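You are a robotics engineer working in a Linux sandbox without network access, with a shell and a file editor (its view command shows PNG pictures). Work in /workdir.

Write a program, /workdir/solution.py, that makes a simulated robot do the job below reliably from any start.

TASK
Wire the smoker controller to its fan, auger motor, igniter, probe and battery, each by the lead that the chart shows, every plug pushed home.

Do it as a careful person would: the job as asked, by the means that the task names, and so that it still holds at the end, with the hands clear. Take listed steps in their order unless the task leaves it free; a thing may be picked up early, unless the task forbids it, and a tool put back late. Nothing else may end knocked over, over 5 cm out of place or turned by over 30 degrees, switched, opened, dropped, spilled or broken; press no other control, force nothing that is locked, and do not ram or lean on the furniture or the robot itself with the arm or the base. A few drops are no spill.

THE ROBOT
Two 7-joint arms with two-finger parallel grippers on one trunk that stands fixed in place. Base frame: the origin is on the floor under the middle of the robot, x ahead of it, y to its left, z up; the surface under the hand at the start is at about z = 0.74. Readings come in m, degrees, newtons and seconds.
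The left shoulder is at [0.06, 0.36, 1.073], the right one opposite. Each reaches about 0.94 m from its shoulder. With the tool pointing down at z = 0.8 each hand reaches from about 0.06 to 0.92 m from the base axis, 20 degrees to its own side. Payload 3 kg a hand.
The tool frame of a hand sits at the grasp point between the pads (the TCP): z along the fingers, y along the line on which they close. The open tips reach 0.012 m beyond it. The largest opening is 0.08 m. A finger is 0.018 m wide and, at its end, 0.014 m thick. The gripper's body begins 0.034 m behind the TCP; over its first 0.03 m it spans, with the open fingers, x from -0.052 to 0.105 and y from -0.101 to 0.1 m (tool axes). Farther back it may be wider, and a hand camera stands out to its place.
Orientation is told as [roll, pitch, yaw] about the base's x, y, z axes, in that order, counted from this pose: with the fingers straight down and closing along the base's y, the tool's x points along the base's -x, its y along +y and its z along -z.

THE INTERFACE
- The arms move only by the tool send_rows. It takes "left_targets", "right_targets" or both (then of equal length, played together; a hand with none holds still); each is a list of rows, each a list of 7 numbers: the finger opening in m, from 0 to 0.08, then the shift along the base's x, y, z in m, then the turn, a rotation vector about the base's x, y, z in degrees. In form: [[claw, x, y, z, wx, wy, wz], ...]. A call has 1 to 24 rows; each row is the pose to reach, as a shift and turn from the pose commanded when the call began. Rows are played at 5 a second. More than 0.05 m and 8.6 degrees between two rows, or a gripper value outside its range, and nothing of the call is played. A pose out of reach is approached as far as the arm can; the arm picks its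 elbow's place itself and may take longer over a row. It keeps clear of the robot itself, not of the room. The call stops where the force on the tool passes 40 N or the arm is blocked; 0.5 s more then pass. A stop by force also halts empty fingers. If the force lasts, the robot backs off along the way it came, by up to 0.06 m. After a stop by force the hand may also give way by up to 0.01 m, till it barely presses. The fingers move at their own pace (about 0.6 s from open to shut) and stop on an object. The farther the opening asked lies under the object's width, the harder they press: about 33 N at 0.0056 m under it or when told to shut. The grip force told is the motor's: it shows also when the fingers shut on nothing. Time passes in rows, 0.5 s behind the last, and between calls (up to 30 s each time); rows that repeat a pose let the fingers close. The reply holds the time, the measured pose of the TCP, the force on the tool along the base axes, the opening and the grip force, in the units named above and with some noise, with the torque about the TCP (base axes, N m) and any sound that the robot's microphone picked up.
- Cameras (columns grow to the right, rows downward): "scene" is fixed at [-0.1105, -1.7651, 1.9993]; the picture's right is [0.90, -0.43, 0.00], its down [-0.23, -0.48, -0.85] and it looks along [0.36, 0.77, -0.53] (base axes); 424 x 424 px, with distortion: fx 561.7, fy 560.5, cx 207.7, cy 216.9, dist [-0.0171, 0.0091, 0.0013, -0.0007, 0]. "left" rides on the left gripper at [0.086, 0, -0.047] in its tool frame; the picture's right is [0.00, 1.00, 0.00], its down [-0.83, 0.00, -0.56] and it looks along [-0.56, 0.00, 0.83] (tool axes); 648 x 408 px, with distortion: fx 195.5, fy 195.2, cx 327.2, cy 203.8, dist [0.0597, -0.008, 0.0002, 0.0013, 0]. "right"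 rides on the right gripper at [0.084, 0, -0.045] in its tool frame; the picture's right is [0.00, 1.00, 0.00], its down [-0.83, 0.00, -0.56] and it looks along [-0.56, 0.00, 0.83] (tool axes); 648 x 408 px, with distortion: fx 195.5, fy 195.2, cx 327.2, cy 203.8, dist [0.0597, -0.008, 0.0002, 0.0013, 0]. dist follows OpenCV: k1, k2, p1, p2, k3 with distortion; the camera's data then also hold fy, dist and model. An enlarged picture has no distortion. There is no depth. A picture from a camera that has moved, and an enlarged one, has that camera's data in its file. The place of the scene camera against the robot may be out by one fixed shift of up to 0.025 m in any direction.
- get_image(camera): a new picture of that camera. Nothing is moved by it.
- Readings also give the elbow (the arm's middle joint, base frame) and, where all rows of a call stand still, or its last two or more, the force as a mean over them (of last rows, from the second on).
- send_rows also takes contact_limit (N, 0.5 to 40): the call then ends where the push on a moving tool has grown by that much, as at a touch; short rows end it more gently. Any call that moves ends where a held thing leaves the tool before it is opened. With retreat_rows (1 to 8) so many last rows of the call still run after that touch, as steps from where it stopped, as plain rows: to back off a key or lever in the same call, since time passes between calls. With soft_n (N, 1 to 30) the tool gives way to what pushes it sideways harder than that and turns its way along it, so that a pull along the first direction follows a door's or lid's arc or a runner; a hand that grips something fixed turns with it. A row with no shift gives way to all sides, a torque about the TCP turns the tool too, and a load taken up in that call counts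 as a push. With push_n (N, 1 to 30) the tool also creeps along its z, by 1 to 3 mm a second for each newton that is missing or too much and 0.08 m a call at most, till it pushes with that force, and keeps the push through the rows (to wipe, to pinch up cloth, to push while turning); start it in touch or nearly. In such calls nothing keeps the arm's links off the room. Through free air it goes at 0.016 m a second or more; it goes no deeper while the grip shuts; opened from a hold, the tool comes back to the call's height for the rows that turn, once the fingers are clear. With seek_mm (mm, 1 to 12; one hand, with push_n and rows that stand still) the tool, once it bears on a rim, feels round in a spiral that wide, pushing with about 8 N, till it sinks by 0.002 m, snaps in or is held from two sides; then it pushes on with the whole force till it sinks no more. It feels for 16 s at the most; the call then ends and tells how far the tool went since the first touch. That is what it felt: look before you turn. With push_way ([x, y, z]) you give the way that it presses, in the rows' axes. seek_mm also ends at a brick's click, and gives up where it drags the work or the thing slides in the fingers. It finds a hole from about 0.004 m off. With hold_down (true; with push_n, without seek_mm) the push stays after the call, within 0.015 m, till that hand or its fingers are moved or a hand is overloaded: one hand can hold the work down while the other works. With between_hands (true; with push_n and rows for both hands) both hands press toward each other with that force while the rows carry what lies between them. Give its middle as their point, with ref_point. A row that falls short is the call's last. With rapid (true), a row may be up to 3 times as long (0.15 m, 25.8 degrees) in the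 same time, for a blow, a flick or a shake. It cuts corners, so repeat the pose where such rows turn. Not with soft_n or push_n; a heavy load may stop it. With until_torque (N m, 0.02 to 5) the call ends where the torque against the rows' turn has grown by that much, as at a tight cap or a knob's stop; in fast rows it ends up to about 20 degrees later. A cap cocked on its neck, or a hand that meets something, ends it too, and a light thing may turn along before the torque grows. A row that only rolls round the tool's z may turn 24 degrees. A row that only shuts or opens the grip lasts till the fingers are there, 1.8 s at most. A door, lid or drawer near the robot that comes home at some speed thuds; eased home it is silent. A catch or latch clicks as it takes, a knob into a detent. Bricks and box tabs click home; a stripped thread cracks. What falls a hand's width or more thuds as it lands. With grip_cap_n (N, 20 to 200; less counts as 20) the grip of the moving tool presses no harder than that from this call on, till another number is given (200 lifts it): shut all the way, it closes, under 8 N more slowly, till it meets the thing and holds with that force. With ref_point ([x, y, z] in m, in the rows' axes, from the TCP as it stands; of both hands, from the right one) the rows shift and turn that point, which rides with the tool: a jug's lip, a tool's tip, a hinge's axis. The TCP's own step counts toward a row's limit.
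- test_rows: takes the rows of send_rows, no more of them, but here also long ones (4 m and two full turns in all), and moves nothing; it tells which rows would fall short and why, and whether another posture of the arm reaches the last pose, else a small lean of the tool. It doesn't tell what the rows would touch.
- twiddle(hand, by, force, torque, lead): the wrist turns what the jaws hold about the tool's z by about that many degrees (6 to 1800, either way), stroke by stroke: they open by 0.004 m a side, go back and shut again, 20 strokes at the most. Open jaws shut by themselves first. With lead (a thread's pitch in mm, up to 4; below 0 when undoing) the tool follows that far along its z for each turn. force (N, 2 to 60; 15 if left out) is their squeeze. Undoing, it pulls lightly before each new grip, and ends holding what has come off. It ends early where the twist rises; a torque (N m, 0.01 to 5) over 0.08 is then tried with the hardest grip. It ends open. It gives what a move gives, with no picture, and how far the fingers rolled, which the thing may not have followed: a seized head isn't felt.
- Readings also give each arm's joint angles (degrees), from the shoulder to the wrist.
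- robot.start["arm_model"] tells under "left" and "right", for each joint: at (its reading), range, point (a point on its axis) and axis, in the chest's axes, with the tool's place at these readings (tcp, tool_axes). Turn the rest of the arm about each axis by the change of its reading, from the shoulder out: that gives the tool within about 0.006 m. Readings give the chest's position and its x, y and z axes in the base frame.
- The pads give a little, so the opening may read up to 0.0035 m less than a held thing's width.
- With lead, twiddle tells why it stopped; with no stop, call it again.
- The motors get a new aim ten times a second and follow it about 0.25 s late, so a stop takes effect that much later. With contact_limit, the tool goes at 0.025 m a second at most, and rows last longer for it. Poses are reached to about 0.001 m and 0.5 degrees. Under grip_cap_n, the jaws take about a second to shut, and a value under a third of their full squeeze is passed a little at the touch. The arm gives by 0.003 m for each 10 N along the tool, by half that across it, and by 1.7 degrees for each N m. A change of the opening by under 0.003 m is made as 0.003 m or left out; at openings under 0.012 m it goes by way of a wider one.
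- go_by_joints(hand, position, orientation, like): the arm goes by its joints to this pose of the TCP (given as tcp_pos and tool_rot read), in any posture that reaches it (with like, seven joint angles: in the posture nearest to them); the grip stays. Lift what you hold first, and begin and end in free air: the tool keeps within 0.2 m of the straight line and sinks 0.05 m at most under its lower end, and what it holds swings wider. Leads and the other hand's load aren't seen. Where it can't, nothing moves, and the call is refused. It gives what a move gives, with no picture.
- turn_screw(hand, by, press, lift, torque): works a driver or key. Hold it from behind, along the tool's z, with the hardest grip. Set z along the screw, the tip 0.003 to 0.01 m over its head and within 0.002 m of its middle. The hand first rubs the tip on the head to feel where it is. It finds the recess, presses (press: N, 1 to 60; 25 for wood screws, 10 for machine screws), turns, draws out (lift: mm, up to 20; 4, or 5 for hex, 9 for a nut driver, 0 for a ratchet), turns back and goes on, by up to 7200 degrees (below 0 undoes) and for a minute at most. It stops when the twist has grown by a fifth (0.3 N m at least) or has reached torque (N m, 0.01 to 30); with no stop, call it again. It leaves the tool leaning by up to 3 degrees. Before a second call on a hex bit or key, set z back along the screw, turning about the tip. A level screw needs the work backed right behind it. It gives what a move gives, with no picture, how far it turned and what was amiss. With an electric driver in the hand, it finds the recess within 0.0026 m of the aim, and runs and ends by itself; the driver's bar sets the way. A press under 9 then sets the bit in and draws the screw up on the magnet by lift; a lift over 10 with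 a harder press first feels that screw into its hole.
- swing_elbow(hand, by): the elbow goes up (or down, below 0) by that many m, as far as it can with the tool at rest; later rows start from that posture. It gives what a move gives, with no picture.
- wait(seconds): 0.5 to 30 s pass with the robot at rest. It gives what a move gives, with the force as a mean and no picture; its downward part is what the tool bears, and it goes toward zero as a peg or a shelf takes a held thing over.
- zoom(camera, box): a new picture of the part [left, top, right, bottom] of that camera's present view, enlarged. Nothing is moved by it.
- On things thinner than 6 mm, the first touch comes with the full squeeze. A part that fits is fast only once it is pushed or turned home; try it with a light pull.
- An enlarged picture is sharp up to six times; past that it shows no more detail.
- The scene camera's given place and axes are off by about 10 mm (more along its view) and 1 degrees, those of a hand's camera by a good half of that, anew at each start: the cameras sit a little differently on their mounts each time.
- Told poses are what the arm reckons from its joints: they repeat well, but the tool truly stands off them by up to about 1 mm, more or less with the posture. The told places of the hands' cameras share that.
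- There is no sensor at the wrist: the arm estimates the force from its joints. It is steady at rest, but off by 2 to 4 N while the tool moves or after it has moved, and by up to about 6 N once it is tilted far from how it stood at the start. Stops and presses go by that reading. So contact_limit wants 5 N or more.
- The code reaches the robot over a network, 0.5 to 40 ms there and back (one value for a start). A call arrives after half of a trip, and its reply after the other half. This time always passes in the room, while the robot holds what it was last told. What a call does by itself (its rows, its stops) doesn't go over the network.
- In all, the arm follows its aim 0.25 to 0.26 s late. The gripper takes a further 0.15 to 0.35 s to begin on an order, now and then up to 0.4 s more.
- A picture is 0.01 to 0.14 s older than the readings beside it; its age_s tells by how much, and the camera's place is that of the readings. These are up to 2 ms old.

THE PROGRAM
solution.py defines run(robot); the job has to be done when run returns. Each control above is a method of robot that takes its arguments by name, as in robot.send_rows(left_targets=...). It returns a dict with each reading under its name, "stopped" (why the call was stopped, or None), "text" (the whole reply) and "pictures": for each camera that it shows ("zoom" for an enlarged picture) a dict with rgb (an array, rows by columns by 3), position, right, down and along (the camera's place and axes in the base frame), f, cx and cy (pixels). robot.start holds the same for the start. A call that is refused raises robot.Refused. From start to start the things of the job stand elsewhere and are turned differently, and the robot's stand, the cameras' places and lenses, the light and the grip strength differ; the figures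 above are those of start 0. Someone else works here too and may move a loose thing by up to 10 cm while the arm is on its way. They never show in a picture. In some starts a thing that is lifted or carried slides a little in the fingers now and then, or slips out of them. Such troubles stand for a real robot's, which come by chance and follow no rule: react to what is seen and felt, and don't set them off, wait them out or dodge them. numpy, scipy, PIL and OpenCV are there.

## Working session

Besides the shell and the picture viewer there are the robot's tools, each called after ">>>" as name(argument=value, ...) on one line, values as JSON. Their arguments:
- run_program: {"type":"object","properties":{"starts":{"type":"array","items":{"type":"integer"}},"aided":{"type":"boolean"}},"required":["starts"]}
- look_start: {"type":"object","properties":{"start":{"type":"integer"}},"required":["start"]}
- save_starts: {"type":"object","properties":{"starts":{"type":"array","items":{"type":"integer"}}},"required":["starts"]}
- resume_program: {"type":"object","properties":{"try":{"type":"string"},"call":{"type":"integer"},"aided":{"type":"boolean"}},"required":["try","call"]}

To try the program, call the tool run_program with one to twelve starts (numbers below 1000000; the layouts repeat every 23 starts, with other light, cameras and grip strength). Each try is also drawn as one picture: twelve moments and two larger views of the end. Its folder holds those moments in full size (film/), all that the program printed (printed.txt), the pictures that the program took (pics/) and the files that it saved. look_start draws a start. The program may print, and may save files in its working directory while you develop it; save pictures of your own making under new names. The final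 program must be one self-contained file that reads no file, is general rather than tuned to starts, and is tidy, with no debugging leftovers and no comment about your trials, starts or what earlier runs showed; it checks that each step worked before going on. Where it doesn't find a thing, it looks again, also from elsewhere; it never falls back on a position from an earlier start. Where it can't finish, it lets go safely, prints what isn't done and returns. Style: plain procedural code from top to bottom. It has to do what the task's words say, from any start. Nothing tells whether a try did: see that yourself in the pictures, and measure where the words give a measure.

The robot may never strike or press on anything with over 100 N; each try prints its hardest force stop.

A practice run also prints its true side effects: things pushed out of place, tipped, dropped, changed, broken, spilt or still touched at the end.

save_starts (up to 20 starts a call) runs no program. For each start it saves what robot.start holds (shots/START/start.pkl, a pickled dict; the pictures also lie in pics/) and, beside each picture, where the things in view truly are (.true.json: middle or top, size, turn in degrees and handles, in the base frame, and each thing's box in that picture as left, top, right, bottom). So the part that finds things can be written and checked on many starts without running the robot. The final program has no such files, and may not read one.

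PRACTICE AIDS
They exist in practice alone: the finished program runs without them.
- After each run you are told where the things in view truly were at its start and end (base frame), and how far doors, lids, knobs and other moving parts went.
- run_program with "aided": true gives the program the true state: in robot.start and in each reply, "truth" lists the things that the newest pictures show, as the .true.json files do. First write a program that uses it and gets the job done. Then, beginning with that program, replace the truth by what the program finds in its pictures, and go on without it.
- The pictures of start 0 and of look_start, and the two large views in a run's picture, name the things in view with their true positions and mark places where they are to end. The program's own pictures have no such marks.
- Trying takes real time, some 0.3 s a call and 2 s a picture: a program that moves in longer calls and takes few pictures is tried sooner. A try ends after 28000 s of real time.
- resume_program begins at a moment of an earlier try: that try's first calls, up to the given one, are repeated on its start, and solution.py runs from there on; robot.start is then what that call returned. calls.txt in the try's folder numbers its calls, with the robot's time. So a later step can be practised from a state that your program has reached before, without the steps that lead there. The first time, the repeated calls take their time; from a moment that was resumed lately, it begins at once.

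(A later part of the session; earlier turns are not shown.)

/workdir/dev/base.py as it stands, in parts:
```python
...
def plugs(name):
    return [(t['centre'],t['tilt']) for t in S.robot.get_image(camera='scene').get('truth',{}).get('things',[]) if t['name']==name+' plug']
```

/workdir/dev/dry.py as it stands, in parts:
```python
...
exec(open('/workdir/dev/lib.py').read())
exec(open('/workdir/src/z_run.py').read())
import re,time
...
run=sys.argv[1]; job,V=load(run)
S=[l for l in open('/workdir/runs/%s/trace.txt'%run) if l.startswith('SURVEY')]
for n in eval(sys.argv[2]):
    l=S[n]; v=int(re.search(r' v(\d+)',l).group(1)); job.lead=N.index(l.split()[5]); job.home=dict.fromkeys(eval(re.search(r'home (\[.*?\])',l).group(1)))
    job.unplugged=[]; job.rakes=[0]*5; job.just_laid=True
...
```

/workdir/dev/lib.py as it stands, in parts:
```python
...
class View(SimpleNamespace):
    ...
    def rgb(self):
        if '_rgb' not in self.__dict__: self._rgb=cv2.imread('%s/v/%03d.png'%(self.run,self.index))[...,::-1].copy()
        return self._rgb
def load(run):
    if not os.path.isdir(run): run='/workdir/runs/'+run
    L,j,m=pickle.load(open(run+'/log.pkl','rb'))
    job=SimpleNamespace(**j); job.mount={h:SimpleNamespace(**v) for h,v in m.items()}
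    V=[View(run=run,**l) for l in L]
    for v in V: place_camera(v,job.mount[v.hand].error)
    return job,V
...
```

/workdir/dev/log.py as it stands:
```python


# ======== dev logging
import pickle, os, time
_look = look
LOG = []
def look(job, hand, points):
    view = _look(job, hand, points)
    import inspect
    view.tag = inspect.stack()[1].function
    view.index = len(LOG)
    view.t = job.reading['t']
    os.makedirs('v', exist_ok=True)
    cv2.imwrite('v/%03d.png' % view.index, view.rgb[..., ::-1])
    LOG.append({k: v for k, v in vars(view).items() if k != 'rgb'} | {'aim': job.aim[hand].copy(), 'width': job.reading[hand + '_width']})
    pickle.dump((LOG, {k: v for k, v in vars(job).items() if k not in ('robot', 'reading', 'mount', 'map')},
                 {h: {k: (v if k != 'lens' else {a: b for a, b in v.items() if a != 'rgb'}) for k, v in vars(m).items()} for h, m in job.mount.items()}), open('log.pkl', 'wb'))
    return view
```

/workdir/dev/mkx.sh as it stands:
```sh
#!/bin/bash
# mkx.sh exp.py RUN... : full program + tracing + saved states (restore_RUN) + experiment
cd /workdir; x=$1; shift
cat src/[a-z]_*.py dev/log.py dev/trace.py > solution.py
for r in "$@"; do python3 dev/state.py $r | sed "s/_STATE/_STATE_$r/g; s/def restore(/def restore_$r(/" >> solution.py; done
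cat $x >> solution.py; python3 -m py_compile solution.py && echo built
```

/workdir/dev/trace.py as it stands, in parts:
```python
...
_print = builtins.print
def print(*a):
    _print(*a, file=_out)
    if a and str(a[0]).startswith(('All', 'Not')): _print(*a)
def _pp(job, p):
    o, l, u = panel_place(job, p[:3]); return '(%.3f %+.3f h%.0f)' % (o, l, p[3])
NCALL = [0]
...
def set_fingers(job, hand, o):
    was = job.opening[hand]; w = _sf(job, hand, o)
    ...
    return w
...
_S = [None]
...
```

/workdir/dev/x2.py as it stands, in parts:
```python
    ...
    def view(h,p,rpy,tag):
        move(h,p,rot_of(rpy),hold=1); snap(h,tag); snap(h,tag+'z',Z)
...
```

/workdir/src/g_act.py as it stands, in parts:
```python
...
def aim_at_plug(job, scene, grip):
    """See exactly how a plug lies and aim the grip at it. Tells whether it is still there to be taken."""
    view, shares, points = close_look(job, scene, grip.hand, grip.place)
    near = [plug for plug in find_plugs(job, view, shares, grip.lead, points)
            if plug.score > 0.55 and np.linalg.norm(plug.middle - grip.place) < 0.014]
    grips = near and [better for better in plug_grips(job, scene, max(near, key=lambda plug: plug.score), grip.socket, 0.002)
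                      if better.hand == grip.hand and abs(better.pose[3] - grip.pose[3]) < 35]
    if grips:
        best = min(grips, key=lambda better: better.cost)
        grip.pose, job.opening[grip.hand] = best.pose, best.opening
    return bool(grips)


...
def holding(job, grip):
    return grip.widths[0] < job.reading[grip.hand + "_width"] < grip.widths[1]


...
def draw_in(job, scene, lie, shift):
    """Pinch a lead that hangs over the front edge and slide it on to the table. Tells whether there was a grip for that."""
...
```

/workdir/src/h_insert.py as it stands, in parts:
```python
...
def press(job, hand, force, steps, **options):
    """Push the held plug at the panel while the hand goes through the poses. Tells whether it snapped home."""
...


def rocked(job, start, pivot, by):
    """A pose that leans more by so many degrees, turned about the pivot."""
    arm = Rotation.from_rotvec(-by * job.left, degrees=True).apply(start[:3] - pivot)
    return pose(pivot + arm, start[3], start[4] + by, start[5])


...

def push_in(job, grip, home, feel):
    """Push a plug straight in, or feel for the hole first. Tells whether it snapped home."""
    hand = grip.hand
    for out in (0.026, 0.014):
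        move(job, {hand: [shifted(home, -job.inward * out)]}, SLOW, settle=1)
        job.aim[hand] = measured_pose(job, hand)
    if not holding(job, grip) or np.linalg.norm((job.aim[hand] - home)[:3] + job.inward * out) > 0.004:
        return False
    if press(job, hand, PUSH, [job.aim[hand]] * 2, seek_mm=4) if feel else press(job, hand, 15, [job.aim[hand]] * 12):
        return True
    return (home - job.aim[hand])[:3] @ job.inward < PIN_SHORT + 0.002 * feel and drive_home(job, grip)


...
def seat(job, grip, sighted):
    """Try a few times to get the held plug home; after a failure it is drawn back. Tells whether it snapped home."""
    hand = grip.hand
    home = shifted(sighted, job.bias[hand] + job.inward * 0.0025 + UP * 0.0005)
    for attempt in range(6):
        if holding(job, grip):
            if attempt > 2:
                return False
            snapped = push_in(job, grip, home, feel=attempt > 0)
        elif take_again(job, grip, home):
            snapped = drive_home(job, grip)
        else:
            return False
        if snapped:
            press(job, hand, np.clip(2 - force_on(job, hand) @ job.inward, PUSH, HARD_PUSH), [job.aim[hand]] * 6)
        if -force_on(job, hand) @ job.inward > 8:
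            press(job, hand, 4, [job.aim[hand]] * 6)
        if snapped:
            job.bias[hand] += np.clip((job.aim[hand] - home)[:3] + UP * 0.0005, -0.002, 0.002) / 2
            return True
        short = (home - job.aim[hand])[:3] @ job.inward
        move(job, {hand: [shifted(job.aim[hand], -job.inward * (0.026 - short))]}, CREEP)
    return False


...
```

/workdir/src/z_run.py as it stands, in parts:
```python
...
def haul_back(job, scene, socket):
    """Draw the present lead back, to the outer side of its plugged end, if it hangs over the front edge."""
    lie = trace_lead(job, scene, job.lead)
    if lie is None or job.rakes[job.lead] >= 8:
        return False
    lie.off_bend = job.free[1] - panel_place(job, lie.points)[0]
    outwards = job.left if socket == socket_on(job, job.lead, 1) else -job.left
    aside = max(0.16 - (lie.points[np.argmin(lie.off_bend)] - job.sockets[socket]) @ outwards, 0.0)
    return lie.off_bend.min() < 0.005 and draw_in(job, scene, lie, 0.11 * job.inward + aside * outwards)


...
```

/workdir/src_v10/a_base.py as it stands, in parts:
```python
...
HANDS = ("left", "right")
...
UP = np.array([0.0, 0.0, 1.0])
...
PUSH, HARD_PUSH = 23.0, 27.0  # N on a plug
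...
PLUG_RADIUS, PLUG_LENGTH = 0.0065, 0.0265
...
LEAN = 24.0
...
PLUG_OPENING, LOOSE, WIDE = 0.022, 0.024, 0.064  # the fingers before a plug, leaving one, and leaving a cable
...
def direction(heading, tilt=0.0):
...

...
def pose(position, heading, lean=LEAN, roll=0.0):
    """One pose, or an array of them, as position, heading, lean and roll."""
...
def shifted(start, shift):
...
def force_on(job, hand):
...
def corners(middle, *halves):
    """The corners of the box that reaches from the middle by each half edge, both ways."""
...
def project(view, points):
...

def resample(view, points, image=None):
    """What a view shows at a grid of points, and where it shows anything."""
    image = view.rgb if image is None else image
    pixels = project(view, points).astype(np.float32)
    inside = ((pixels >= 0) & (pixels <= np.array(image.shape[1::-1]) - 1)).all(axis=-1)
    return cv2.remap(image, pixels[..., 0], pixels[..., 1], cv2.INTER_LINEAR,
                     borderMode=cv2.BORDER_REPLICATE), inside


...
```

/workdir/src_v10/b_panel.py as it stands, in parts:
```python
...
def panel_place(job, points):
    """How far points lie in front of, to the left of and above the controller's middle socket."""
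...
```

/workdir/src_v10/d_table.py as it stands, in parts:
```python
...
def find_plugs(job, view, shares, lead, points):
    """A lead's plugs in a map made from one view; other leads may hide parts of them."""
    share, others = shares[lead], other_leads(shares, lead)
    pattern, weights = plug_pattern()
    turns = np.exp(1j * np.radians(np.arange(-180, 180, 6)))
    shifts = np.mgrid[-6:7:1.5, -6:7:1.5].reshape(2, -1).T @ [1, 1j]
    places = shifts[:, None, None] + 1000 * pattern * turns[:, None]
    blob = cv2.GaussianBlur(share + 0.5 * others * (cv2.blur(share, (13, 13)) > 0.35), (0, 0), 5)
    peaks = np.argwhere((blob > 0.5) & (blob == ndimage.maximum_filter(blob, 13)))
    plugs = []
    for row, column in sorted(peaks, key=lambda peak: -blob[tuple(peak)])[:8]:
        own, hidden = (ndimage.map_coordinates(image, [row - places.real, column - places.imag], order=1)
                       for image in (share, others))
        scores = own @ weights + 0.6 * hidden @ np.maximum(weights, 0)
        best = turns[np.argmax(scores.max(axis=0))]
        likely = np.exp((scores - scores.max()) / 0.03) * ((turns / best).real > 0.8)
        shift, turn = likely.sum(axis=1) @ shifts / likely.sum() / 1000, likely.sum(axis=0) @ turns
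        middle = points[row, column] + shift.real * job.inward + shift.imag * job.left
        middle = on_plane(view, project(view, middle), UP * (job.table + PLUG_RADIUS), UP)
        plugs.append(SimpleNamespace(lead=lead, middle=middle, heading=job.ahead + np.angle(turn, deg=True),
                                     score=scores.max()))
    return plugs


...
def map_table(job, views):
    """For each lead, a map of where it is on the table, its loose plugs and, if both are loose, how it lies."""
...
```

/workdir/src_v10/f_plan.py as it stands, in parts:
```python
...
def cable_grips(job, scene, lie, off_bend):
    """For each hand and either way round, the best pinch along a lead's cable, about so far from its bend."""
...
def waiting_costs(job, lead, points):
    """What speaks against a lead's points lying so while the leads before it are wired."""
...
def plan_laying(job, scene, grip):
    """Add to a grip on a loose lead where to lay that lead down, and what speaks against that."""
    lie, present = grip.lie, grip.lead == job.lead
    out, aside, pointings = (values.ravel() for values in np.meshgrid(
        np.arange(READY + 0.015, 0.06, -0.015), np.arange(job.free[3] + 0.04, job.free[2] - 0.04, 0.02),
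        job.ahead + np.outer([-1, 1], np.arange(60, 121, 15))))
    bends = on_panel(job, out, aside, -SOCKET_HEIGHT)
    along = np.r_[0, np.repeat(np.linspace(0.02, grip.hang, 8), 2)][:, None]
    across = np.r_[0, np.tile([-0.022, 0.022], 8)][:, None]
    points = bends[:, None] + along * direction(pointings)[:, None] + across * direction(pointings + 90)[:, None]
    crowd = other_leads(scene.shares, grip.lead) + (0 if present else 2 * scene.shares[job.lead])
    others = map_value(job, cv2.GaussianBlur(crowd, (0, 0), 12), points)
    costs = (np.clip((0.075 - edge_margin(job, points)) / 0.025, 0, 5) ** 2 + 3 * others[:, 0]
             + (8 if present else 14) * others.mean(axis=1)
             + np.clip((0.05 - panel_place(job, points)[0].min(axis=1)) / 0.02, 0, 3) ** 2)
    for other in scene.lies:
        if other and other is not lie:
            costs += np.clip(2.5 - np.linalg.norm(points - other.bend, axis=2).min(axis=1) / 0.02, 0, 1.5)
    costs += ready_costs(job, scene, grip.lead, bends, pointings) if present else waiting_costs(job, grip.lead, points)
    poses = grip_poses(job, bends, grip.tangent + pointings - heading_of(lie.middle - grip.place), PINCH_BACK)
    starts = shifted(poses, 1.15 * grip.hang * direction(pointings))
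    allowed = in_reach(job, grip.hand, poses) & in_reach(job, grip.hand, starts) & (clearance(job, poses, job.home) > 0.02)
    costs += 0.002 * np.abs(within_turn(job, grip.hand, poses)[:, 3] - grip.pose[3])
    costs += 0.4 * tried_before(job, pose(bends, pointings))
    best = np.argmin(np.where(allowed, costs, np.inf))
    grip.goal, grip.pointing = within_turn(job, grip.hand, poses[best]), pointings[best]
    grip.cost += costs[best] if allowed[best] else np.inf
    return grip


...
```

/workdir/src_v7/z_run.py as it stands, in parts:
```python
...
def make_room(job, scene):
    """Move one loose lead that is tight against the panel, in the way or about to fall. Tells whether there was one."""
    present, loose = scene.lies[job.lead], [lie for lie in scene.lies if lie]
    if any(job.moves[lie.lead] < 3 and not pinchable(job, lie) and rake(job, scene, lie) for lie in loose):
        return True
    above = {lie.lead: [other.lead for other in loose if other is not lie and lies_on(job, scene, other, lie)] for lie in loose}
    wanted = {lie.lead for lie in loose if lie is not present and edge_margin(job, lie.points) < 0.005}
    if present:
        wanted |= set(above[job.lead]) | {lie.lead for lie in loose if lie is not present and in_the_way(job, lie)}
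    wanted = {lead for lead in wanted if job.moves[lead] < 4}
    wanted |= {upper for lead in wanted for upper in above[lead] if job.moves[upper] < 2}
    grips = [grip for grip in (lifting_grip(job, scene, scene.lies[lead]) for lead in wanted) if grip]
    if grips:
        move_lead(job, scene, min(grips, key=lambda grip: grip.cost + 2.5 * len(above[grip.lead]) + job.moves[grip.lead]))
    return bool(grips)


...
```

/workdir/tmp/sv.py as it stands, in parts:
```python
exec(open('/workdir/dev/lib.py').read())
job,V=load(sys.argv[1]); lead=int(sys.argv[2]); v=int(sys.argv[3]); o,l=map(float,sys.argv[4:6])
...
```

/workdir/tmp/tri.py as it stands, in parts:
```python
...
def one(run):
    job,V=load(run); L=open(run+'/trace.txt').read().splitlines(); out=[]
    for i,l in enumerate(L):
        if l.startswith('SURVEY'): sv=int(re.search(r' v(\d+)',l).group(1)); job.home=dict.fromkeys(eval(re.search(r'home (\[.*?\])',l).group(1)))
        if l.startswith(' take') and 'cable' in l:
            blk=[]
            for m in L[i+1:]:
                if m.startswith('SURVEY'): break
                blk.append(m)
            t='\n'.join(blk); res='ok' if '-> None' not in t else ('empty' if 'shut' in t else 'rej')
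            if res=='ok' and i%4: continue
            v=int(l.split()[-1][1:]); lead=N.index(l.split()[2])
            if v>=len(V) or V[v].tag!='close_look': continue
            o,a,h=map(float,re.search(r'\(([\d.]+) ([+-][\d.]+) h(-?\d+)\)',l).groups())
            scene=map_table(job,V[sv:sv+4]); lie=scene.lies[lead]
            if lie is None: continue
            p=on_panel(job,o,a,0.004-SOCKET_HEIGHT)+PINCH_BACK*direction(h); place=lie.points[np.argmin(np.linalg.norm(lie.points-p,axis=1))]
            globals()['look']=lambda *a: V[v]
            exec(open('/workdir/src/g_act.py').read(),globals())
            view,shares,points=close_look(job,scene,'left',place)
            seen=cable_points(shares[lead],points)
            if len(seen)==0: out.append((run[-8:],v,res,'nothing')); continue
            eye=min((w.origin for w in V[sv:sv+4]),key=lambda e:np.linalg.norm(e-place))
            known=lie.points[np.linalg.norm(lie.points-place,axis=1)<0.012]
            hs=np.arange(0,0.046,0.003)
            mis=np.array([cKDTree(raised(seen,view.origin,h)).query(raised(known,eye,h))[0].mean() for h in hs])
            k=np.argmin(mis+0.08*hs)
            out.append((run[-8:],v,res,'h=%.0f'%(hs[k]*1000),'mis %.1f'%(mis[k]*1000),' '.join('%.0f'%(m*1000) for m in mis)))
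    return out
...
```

View /workdir/tmp/m.png

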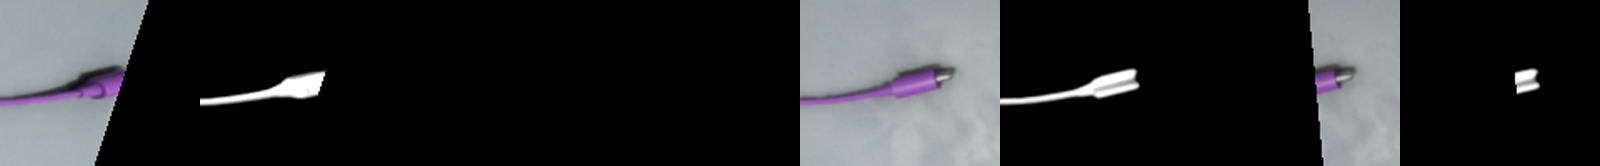

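```bash
cd /workdir; python3 - <<'E'
p='src/a_base.py'; s=open(p).read()
s=s.replace('''def resample(view, points, image=None):
    """What a view shows at a grid of points, and where it shows anything."""
    image = view.rgb if image is None else image
    pixels = project(view, points).astype(np.float32)
    inside = ((pixels >= 0) & (pixels <= np.array(image.shape[1::-1]) - 1)).all(axis=-1)
    return cv2.remap(image, pixels[..., 0], pixels[..., 1], cv2.INTER_LINEAR,
                     borderMode=cv2.BORDER_REPLICATE), inside
''','''def in_picture(view, pixels):
    return ((pixels >= 0) & (pixels <= np.array(view.rgb.shape[1::-1]) - 1)).all(axis=-1)


def resample(view, points, image=None):
    """What a view shows at a grid of points, and where it shows anything."""
    pixels = project(view, points).astype(np.float32)
    return cv2.remap(view.rgb if image is None else image, pixels[..., 0], pixels[..., 1], cv2.INTER_LINEAR,
                     borderMode=cv2.BORDER_REPLICATE), in_picture(view, pixels)
''')
open(p,'w').write(s)
p='src/d_table.py'; s=open(p).read()
s=s.replace('''        plugs.append(SimpleNamespace(lead=lead, middle=middle, heading=job.ahead + np.angle(turn, deg=True),
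                                     score=scores.max()))
''','''        heading = job.ahead + np.angle(turn, deg=True)
        whole = in_picture(view, project(view, corners(middle, PLUG_LENGTH * direction(heading)))).all()
        plugs.append(SimpleNamespace(lead=lead, middle=middle, heading=heading, score=scores.max() - 0.2 * (not whole)))
''')
open(p,'w').write(s)
p='src/g_act.py'; s=open(p).read()
s=s.replace("np.linalg.norm(plug.middle - grip.place) < 0.014]","np.linalg.norm(plug.middle - grip.place) < 0.017]")
open(p,'w').write(s)
E
grep -n "resample(" src/*.py | grep -v "def "; python3 tmp/sv.py 046_start220 2 98 0.19 -0.14
cat > tmp/alt.py <<'E'
# alt.py RUN "[surveys]": best laying for each pointing side of the present lead
exec(open('/workdir/dev/lib.py').read())
import re,copy
N=['orange','red','purple','green','white']
def pp(p): o,l,u=panel_place(job,p[:3]); return '(%.3f %+.3f h%.0f)'%(o,l,p[3])
run=sys.argv[1]; job,V=load(run)
S=[l for l in open('/workdir/runs/%s/trace.txt'%run) if l.startswith('SURVEY')]
_rc=ready_costs
for n in eval(sys.argv[2]):
    l=S[n]; v=int(re.search(r' v(\d+)',l).group(1)); job.lead=N.index(l.split()[5]); job.home=dict.fromkeys(eval(re.search(r'home (\[.*?\])',l).group(1)))
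    job.unplugged=[]; job.tried,job.moves,job.misses=[],[0]*5,dict.fromkeys(HANDS,0)
    scene=map_table(job,V[v:v+4]); lie=scene.lies[job.lead]
    for side in (1,-1):
        def ready_costs(job,scene,lead,b,p): return _rc(job,scene,lead,b,p)+100*(np.sign(direction(p)@job.left)!=side)
        for g in cable_grips(job,scene,lie,0.0):
            c=g.cost; plan_laying(job,scene,g)
            if g.cost<6: print(n,side,g.hand[0],pp(g.pose),'pinch %.2f'%c,'->',pp(np.r_[g.goal[:3],g.pointing]),'hand %.0f lay %.2f ready %.2f'%(g.goal[3],g.cost-c,_rc(job,scene,job.lead,g.goal[None,:3],np.array([g.pointing]))[0]))
E
python3 tmp/alt.py 046_start220 "[17,18,20,22,26]"; python3 tmp/alt.py 040_start207 "[16,17,18]"
```

```text
src/b_panel.py:7:    image, inside = resample(view, plane)
src/c_chart.py:31:        showing = sorted((view for view in views if resample(view, plane)[1].all()),
src/c_chart.py:34:        scores.append(np.max([word_scores(resample(view, plane)[0], range(13, 24, 2)) for view in showing[:3]], axis=0))
src/c_chart.py:90:            colours = chart_colours(resample(view, plane)[0])
src/d_table.py:49:        image, inside = resample(view, points)
src/d_table.py:174:        image, inside = resample(view, points)
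src/g_act.py:47:    image, inside = resample(view, points[part])
left [0.15  0.239 0.266] [([0.191, -0.136], -78, 0.75)]
left [0.15  0.239 0.266] []
right [ 0.146 -0.242  0.252] [([0.19, -0.147], -77, 0.92)]
right [ 0.146 -0.242  0.252] []
17 1 l (0.204 +0.583 h37) pinch 0.23 -> (0.192 -0.160 h90) hand -186 lay 4.40 ready 2.58
17 1 l (0.208 +0.581 h-143) pinch 0.41 -> (0.173 -0.300 h90) hand -6 lay 2.40 ready 1.72
17 -1 l (0.204 +0.583 h37) pinch 0.23 -> (0.173 +0.060 h-90) hand -6 lay 1.62 ready 1.11
17 -1 l (0.208 +0.581 h-143) pinch 0.41 -> (0.177 +0.180 h-90) hand -186 lay 1.93 ready 1.06
18 1 l (0.174 +0.062 h-2) pinch 0.19 -> (0.192 -0.160 h90) hand -186 lay 4.30 ready 2.60
18 1 r (0.174 +0.062 h-2) pinch 0.39 -> (0.177 -0.400 h90) hand 174 lay 1.58 ready 0.51
18 1 l (0.178 +0.062 h-182) pinch 0.38 -> (0.173 -0.300 h90) hand -6 lay 2.16 ready 1.51
18 1 r (0.178 +0.062 h166) pinch 0.83 -> (0.173 -0.420 h90) hand -6 lay 0.86 ready 0.09
18 -1 l (0.174 +0.062 h-2) pinch 0.19 -> (0.173 +0.040 h-90) hand -6 lay 1.33 ready 1.00
18 -1 r (0.174 +0.062 h-2) pinch 0.39 -> (0.173 +0.040 h-90) hand -6 lay 1.33 ready 1.00
18 -1 l (0.178 +0.062 h-182) pinch 0.38 -> (0.192 +0.180 h-90) hand -186 lay 1.97 ready 0.51
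18 -1 r (0.178 +0.062 h166) pinch 0.83 -> (0.192 +0.040 h-90) hand 174 lay 2.10 ready 0.77
20 1 l (0.148 +0.033 h-17) pinch 0.12 -> (0.192 -0.140 h90) hand -188 lay 4.85 ready 2.98
20 1 r (0.148 +0.033 h-17) pinch 0.32 -> (0.177 -0.420 h90) hand 172 lay 0.89 ready 0.01
20 1 l (0.168 +0.031 h-143) pinch 0.57 -> (0.173 -0.219 h90) hand 39 lay 3.24 ready 2.56
20 1 r (0.154 +0.035 h157) pinch 0.84 -> (0.173 -0.420 h90) hand -3 lay 0.83 ready 0.09
20 -1 l (0.148 +0.033 h-17) pinch 0.12 -> (0.173 +0.060 h-90) hand -8 lay 1.39 ready 1.00
20 -1 r (0.148 +0.033 h-17) pinch 0.32 -> (0.173 +0.060 h-90) hand -8 lay 1.39 ready 1.00
20 -1 l (0.168 +0.031 h-143) pinch 0.57 -> (0.177 +0.059 h-90) hand -141 lay 1.36 ready 0.93
20 -1 r (0.154 +0.035 h157) pinch 0.84 -> (0.192 +0.020 h-90) hand 177 lay 2.30 ready 0.91
22 1 l (0.158 +0.205 h34) pinch 0.60 -> (0.177 -0.201 h90) hand -153 lay 3.44 ready 2.54
22 1 l (0.162 +0.203 h-146) pinch 0.82 -> (0.173 -0.219 h90) hand 27 lay 3.33 ready 2.69
22 1 r (0.164 +0.072 h96) pinch 2.94 -> (0.176 -0.419 h90) hand 138 lay 0.71 ready 0.00
22 -1 l (0.158 +0.205 h34) pinch 0.60 -> (0.173 +0.061 h-90) hand 27 lay 1.42 ready 1.06
22 -1 r (0.158 +0.205 h34) pinch 0.80 -> (0.173 +0.061 h-90) hand 27 lay 1.42 ready 1.06
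22 -1 l (0.162 +0.203 h-146) pinch 0.82 -> (0.177 +0.139 h-90) hand -153 lay 1.95 ready 1.15
22 -1 r (0.164 +0.072 h96) pinch 2.94 -> (0.174 +0.059 h-90) hand -42 lay 1.68 ready 1.04
26 1 l (0.138 +0.226 h8) pinch 0.40 -> (0.192 -0.181 h90) hand -164 lay 3.96 ready 2.27
26 1 l (0.150 +0.223 h-161) pinch 0.71 -> (0.173 -0.219 h90) hand 24 lay 3.34 ready 2.69
26 -1 l (0.138 +0.226 h8) pinch 0.40 -> (0.173 +0.061 h-90) hand 16 lay 1.45 ready 1.08
26 -1 r (0.156 +0.221 h31) pinch 0.87 -> (0.173 +0.061 h-90) hand 31 lay 1.42 ready 1.07
26 -1 l (0.150 +0.223 h-161) pinch 0.71 -> (0.177 +0.139 h-90) hand -156 lay 1.89 ready 1.15
16 1 l (0.180 +0.551 h-152) pinch 0.41 -> (0.173 -0.220 h90) hand -5 lay 3.25 ready 2.66
16 -1 l (0.176 +0.553 h28) pinch 0.21 -> (0.173 +0.060 h-90) hand -5 lay 1.52 ready 1.04
16 -1 l (0.180 +0.551 h-152) pinch 0.41 -> (0.192 +0.200 h-90) hand -185 lay 2.18 ready 0.67
17 1 r (0.198 +0.066 h14) pinch 0.37 -> (0.177 -0.240 h90) hand 181 lay 3.17 ready 2.31
17 1 l (0.202 +0.066 h-166) pinch 0.35 -> (0.173 -0.200 h90) hand 1 lay 3.40 ready 2.78
17 1 r (0.202 +0.066 h194) pinch 0.55 -> (0.173 -0.420 h90) hand 1 lay 0.79 ready 0.09
17 -1 l (0.198 +0.066 h14) pinch 0.17 -> (0.173 +0.060 h-90) hand 1 lay 1.39 ready 1.00
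17 -1 r (0.198 +0.066 h14) pinch 0.37 -> (0.173 +0.060 h-90) hand 1 lay 1.39 ready 1.00
17 -1 l (0.202 +0.066 h-166) pinch 0.35 -> (0.192 +0.200 h-90) hand -179 lay 2.14 ready 0.66
17 -1 r (0.202 +0.066 h194) pinch 0.55 -> (0.192 +0.140 h-90) hand 181 lay 1.82 ready 0.31
18 1 r (0.140 -0.433 h16) pinch 0.17 -> (0.173 -0.420 h90) hand 2 lay 0.46 ready 0.09
18 1 r (0.162 -0.433 h157) pinch 0.70 -> (0.177 -0.419 h90) hand 152 lay 0.44 ready 0.00
18 -1 r (0.140 -0.433 h16) pinch 0.17 -> (0.192 +0.160 h-90) hand 182 lay 2.21 ready 0.33
18 -1 r (0.162 -0.433 h157) pinch 0.70 -> (0.173 +0.059 h-90) hand -28 lay 1.82 ready 1.05
```

```bash
cd /workdir; python3 - <<'E'
p='src/f_plan.py'; s=open(p).read()
s=s.replace('''    costs += ready_costs(job, scene, grip.lead, bends, pointings) if present else waiting_costs(job, grip.lead, points)
''','''    if present:
        costs += min(1 + job.moves[grip.lead], 3) * ready_costs(job, scene, grip.lead, bends, pointings)
    else:
        costs += waiting_costs(job, grip.lead, points)
''')
open(p,'w').write(s)
p='src/z_run.py'; s=open(p).read()
s=s.replace('''    return lie.off_bend.min() < 0.005 and draw_in(job, scene, lie, 0.11 * job.inward + aside * outwards)
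''','''    shift = 0.06 * job.inward if scene.plugs[job.lead] else 0.11 * job.inward + aside * outwards
    return lie.off_bend.min() < 0.005 and draw_in(job, scene, lie, shift)
''')
open(p,'w').write(s)
E
ls runs/046_start215 runs/046_start215/film | head -60; grep -B8 -A3 'R23 1.6 -0.4' runs/046_start215/trace.txt | cut -c1-150
```

```text
runs/046_start215:
calls.txt
film
film.png
log.pkl
pics
printed.txt
solution.py
trace.txt
v

runs/046_start215/film:
00_0s.png
01_24s.png
02_70s.png
03_101s.png
04_134s.png
05_177s.png
06_255s.png
07_316s.png
08_394s.png
09_492s.png
10_681s.png
11_776s.png
 take wire purple right body (0.135 -0.130 h-72) cost 0.07 #297 v102
   shut w=0.0115 z=0.3 F [1.7 1.3 3. ] open 0.026 q [48, 49, -25, 102, -8, 38, 108]
   plug_in socket 3 #303 v103
   ring [ 0.  -0.3 -1. ]
   free -11.8 -0.7 0.7 bias [-0.7 -0.1  0.3]
   push p15 -1.9 -0.6 -0.8 lean 23 dt 3  F-14
   push p23 -1.2 -0.6 -0.8 lean 23 dt 2  F-23
   push p27 1.0 -0.7 -0.7 lean 24 dt 2  F-27
   push R23 1.6 -0.4 -2.8 lean 33 dt 3 snap F-22
   push p24 1.7 -0.4 -2.9 lean 33 dt 2  F-22
   push p4 1.7 -0.5 -2.9 lean 33 dt 2  F-5
SURVEY #321 v104 t519 lead purple home [0, 1, 3, 5, 6] p(0.196 -0.138 h-84) g(0.054 +0.375 h-57) g(0.093 +0.352 h-43) w(0.146 -0.337 h96) w(0.184 -0.3
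```

```bash
cd /workdir; sed -n '303,317p' runs/046_start215/calls.txt | tr '\n' ';'; cat > tmp/x58.py <<'E'
def tr(job, tag, name='purple plug'):
    r = job.robot.get_image(camera='right')
    _print(tag, np.round((job.aim['right'][:3] - [0.7657, -0.042, 0.7945]) * 1000, 1), 'lean %.0f' % job.aim['right'][4], force_on(job, 'right'),
           [(t['centre'], t.get('tilt'), t.get('foot_top_z')) for t in r['truth'] if t['name'] == name and t['centre'][0] > 0.76])
def run(robot):
    job = restore_046_start215(robot, [0, 1, 5, 6], 2); h = 'right'; _S[0] = job.aim[h]
    tr(job, 'snap')
    press(job, h, 24, [job.aim[h]] * 6); tr(job, 'press')
    a = job.aim[h]
    press(job, h, 24, [shifted(a, UP * z) for z in (0.001, 0.002, 0.002, 0.002, 0.002)]); tr(job, 'up2')
    a = job.aim[h]
    press(job, h, 24, [rocked(job, a, job.sockets[3], z) for z in (-2, -4, -5, -5, -5, -5)], soft_n=6); tr(job, 'rock-5')
    a = job.aim[h]
    press(job, h, 24, [rocked(job, a, job.sockets[3], z) for z in (-2, -4, -5, -5, -5, -5)], soft_n=6); tr(job, 'rock-10')
    press(job, h, 4, [job.aim[h]] * 6); tr(job, 'ease')
    set_fingers(job, h, LOOSE); tr(job, 'open')
E
dev/mkx.sh tmp/x58.py 046_start215
```

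```text
303 492.6 s send_rows;304 496.3 s send_rows;305 497.9 s send_rows;306 497.9 s zoom;307 499.1 s send_rows;308 500.2 s send_rows;309 503.2 s send_rows;310 505.3 s send_rows;311 507.4 s send_rows;312 510.2 s send_rows;313 511.9 s send_rows;314 513.7 s send_rows;315 515.0 s send_rows;316 517.0 s send_rows;317 519.3 s send_rows;built
```

>>> resume_program(try="046_start215", call=312, aided=true)

```text
start 215: the program ran to its end; ended at 521 s after 13 calls; force stops 0; side effects: none; picture: runs/047_start215/film.png
truly, at the start (base frame, m): orange lead middle [0.643, -0.114, 0.742]; orange plug middle [0.577, -0.214, 0.746], turned 45.0 degrees; orange plug middle [0.618, -0.231, 0.746], turned 149.0 degrees; red lead middle [0.66, 0.111, 0.742]; red plug middle [0.632, 0.224, 0.746], turned -179.0 degrees; red plug middle [0.675, 0.231, 0.746], turned 25.0 degrees; purple lead middle [0.657, -0.259, 0.742]; purple plug middle [0.625, -0.374, 0.746], turned 62.0 degrees; purple plug middle [0.669, -0.378, 0.746], turned 166.0 degrees; green lead middle [0.729, 0.285, 0.742]; green plug middle [0.677, 0.393, 0.746], turned 68.0 degrees; green plug middle [0.719, 0.404, 0.746], turned 35.0 degrees; white lead middle [0.737, -0.086, 0.742]; white plug middle [0.692, 0.025, 0.746], turned 78.0 degrees; white plug middle [0.736, 0.033, 0.746], turned 76.0 degrees
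truly, at the end (base frame, m): orange lead middle [0.686, 0.217, 0.766]; orange plug middle [0.777, 0.084, 0.786], turned 90.0 degrees; orange plug middle [0.777, 0.345, 0.786], turned 91.0 degrees; red lead middle [0.67, 0.135, 0.77]; red plug middle [0.777, 0.215, 0.786], turned 89.0 degrees; red plug middle [0.777, 0.042, 0.786], turned -87.0 degrees; purple lead middle [0.631, -0.013, 0.754]; purple plug middle [0.595, -0.144, 0.747], turned -173.0 degrees; purple plug middle [0.777, -0.042, 0.787], turned -14.0 degrees; green lead middle [0.647, 0.456, 0.746]; green plug middle [0.735, 0.374, 0.747], turned -98.0 degrees; green plug middle [0.697, 0.351, 0.747], turned -131.0 degrees; white lead middle [0.63, -0.454, 0.743]; white plug middle [0.605, -0.337, 0.747], turned 6.0 degrees; white plug middle [0.643, -0.336, 0.747], turned 7.0 degrees; wiring chart middle [1.082, 0.049, 0.873], turned -90.0 degrees
snap [ 1.4 -0.6 -3.8] lean 33 [-22.1  -3.5   3.6] [([0.775, -0.042, 0.784], 96, [0.775, 0.793])]
press [ 1.6 -0.6 -3.9] lean 33 [-22.6  -3.5   4.1] [([0.775, -0.042, 0.784], 96, [0.776, 0.793])]
up2 [ 1.6 -0.6 -3.8] lean 33 [-24.5  -4.2   1.3] [([0.775, -0.042, 0.784], 95, [0.776, 0.793])]
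rock-5 [ 3.8 -0.8 -1.5] lean 28 [-23.9  -3.1   0.5] [([0.777, -0.042, 0.786], 91, [0.779, 0.793])]
rock-10 [ 4.5 -0.8 -0.5] lean 24 [-21.1   0.2  -3.3] [([0.777, -0.042, 0.786], 89, [0.779, 0.794])]
ease [ 4.5 -0.9 -0.5] lean 24 [-5.   2.4 -5.6] [([0.777, -0.042, 0.787], 89, [0.779, 0.794])]
open [ 4.5 -0.9 -0.5] lean 24 [-0.8  0.9  0.7] [([0.777, -0.042, 0.787], 89, [0.779, 0.794])]
```

```bash
cd /workdir; python3 - <<'E'
p='src/h_insert.py'; s=open(p).read()
a=s.index('def rocked('); b=s.index('def push_in(')
s=s[:a]+'''def rock(job, grip, force, by):
    """Push the held plug while the hand leans more by so many degrees, about the socket. Tells whether it snapped home."""
    start, pivot = job.aim[grip.hand], job.sockets[grip.socket]
    turns = by * np.clip(np.arange(-1, 10) / 7, 0, 1)
    arms = Rotation.from_rotvec(-np.outer(turns, job.left), degrees=True).apply(start[:3] - pivot)
    return press(job, grip.hand, force, pose(pivot + arms, start[3], start[4] + turns, start[5]), soft_n=6)


def drive_home(job, grip):
    """Push harder on a plug that sticks in its hole, and then rock it. Tells whether it snapped home."""
    return (any(press(job, grip.hand, force, [job.aim[grip.hand]] * 8) for force in (PUSH, HARD_PUSH))
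            or any(rock(job, grip, PUSH, by) for by in (10, -16) if holding(job, grip)))


'''+s[b:]
old=s[s.index("        if snapped:\n            press("):s.index("        short = (home")]
new='''        if snapped:
            job.bias[hand] += np.clip((job.aim[hand] - home)[:3] + UP * 0.0005, -0.002, 0.002) / 2
            rock(job, grip, np.clip(-force_on(job, hand) @ job.inward, PUSH, HARD_PUSH), 0.7 * (LEAN - 4 - job.aim[hand][4]))
        if -force_on(job, hand) @ job.inward > 8:
            press(job, hand, 4, [job.aim[hand]] * 6)
        if snapped:
            return True
'''
s=s.replace(old,new)
s=s.replace('''    """Try a few times to get the held plug home; after a failure it is drawn back. Tells whether it snapped home."""''','''    """Try a few times to get the held plug home; after a failure it is drawn back. Tells whether it snapped home.

    A plug may snap in while it sags, a little short of home: one more push, which levels it, brings it flush.
    """''')
open(p,'w').write(s)
E
sed -n 20,75p src/h_insert.py; dev/mk.sh; rm -rf src_v11; cp -r src src_v11
```

```text
def rock(job, grip, force, by):
    """Push the held plug while the hand leans more by so many degrees, about the socket. Tells whether it snapped home."""
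    start, pivot = job.aim[grip.hand], job.sockets[grip.socket]
    turns = by * np.clip(np.arange(-1, 10) / 7, 0, 1)
    arms = Rotation.from_rotvec(-np.outer(turns, job.left), degrees=True).apply(start[:3] - pivot)
    return press(job, grip.hand, force, pose(pivot + arms, start[3], start[4] + turns, start[5]), soft_n=6)


def drive_home(job, grip):
    """Push harder on a plug that sticks in its hole, and then rock it. Tells whether it snapped home."""
    return (any(press(job, grip.hand, force, [job.aim[grip.hand]] * 8) for force in (PUSH, HARD_PUSH))
            or any(rock(job, grip, PUSH, by) for by in (10, -16) if holding(job, grip)))


def push_in(job, grip, home, feel):
    """Push a plug straight in, or feel for the hole first. Tells whether it snapped home."""
    hand = grip.hand
    for out in (0.026, 0.014):
        move(job, {hand: [shifted(home, -job.inward * out)]}, SLOW, settle=1)
        job.aim[hand] = measured_pose(job, hand)
    if not holding(job, grip) or np.linalg.norm((job.aim[hand] - home)[:3] + job.inward * out) > 0.004:
        return False
    if press(job, hand, PUSH, [job.aim[hand]] * 2, seek_mm=4) if feel else press(job, hand, 15, [job.aim[hand]] * 12):
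        return True
    return (home - job.aim[hand])[:3] @ job.inward < PIN_SHORT + 0.002 * feel and drive_home(job, grip)


def take_again(job, grip, home):
    """Grip a plug anew that has slid out of the fingers and sticks in its socket. Tells whether there was one."""
    set_fingers(job, grip.hand, PLUG_OPENING)
    move(job, {grip.hand: [shifted(home, -job.inward * 0.004)]}, CREEP, contact_limit=12)
    set_fingers(job, grip.hand, 0.0)
    return holding(job, grip)


def seat(job, grip, sighted):
    """Try a few times to get the held plug home; after a failure it is drawn back. Tells whether it snapped home.

    A plug may snap in while it sags, a little short of home: one more push, which levels it, brings it flush.
    """
    hand = grip.hand
    home = shifted(sighted, job.bias[hand] + job.inward * 0.0025 + UP * 0.0005)
    for attempt in range(6):
        if holding(job, grip):
            if attempt > 2:
                return False
            snapped = push_in(job, grip, home, feel=attempt > 0)
        elif take_again(job, grip, home):
            snapped = drive_home(job, grip)
        else:
            return False
        if snapped:
            job.bias[hand] += np.clip((job.aim[hand] - home)[:3] + UP * 0.0005, -0.002, 0.002) / 2
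            rock(job, grip, np.clip(-force_on(job, hand) @ job.inward, PUSH, HARD_PUSH), 0.7 * (LEAN - 4 - job.aim[hand][4]))
built
```

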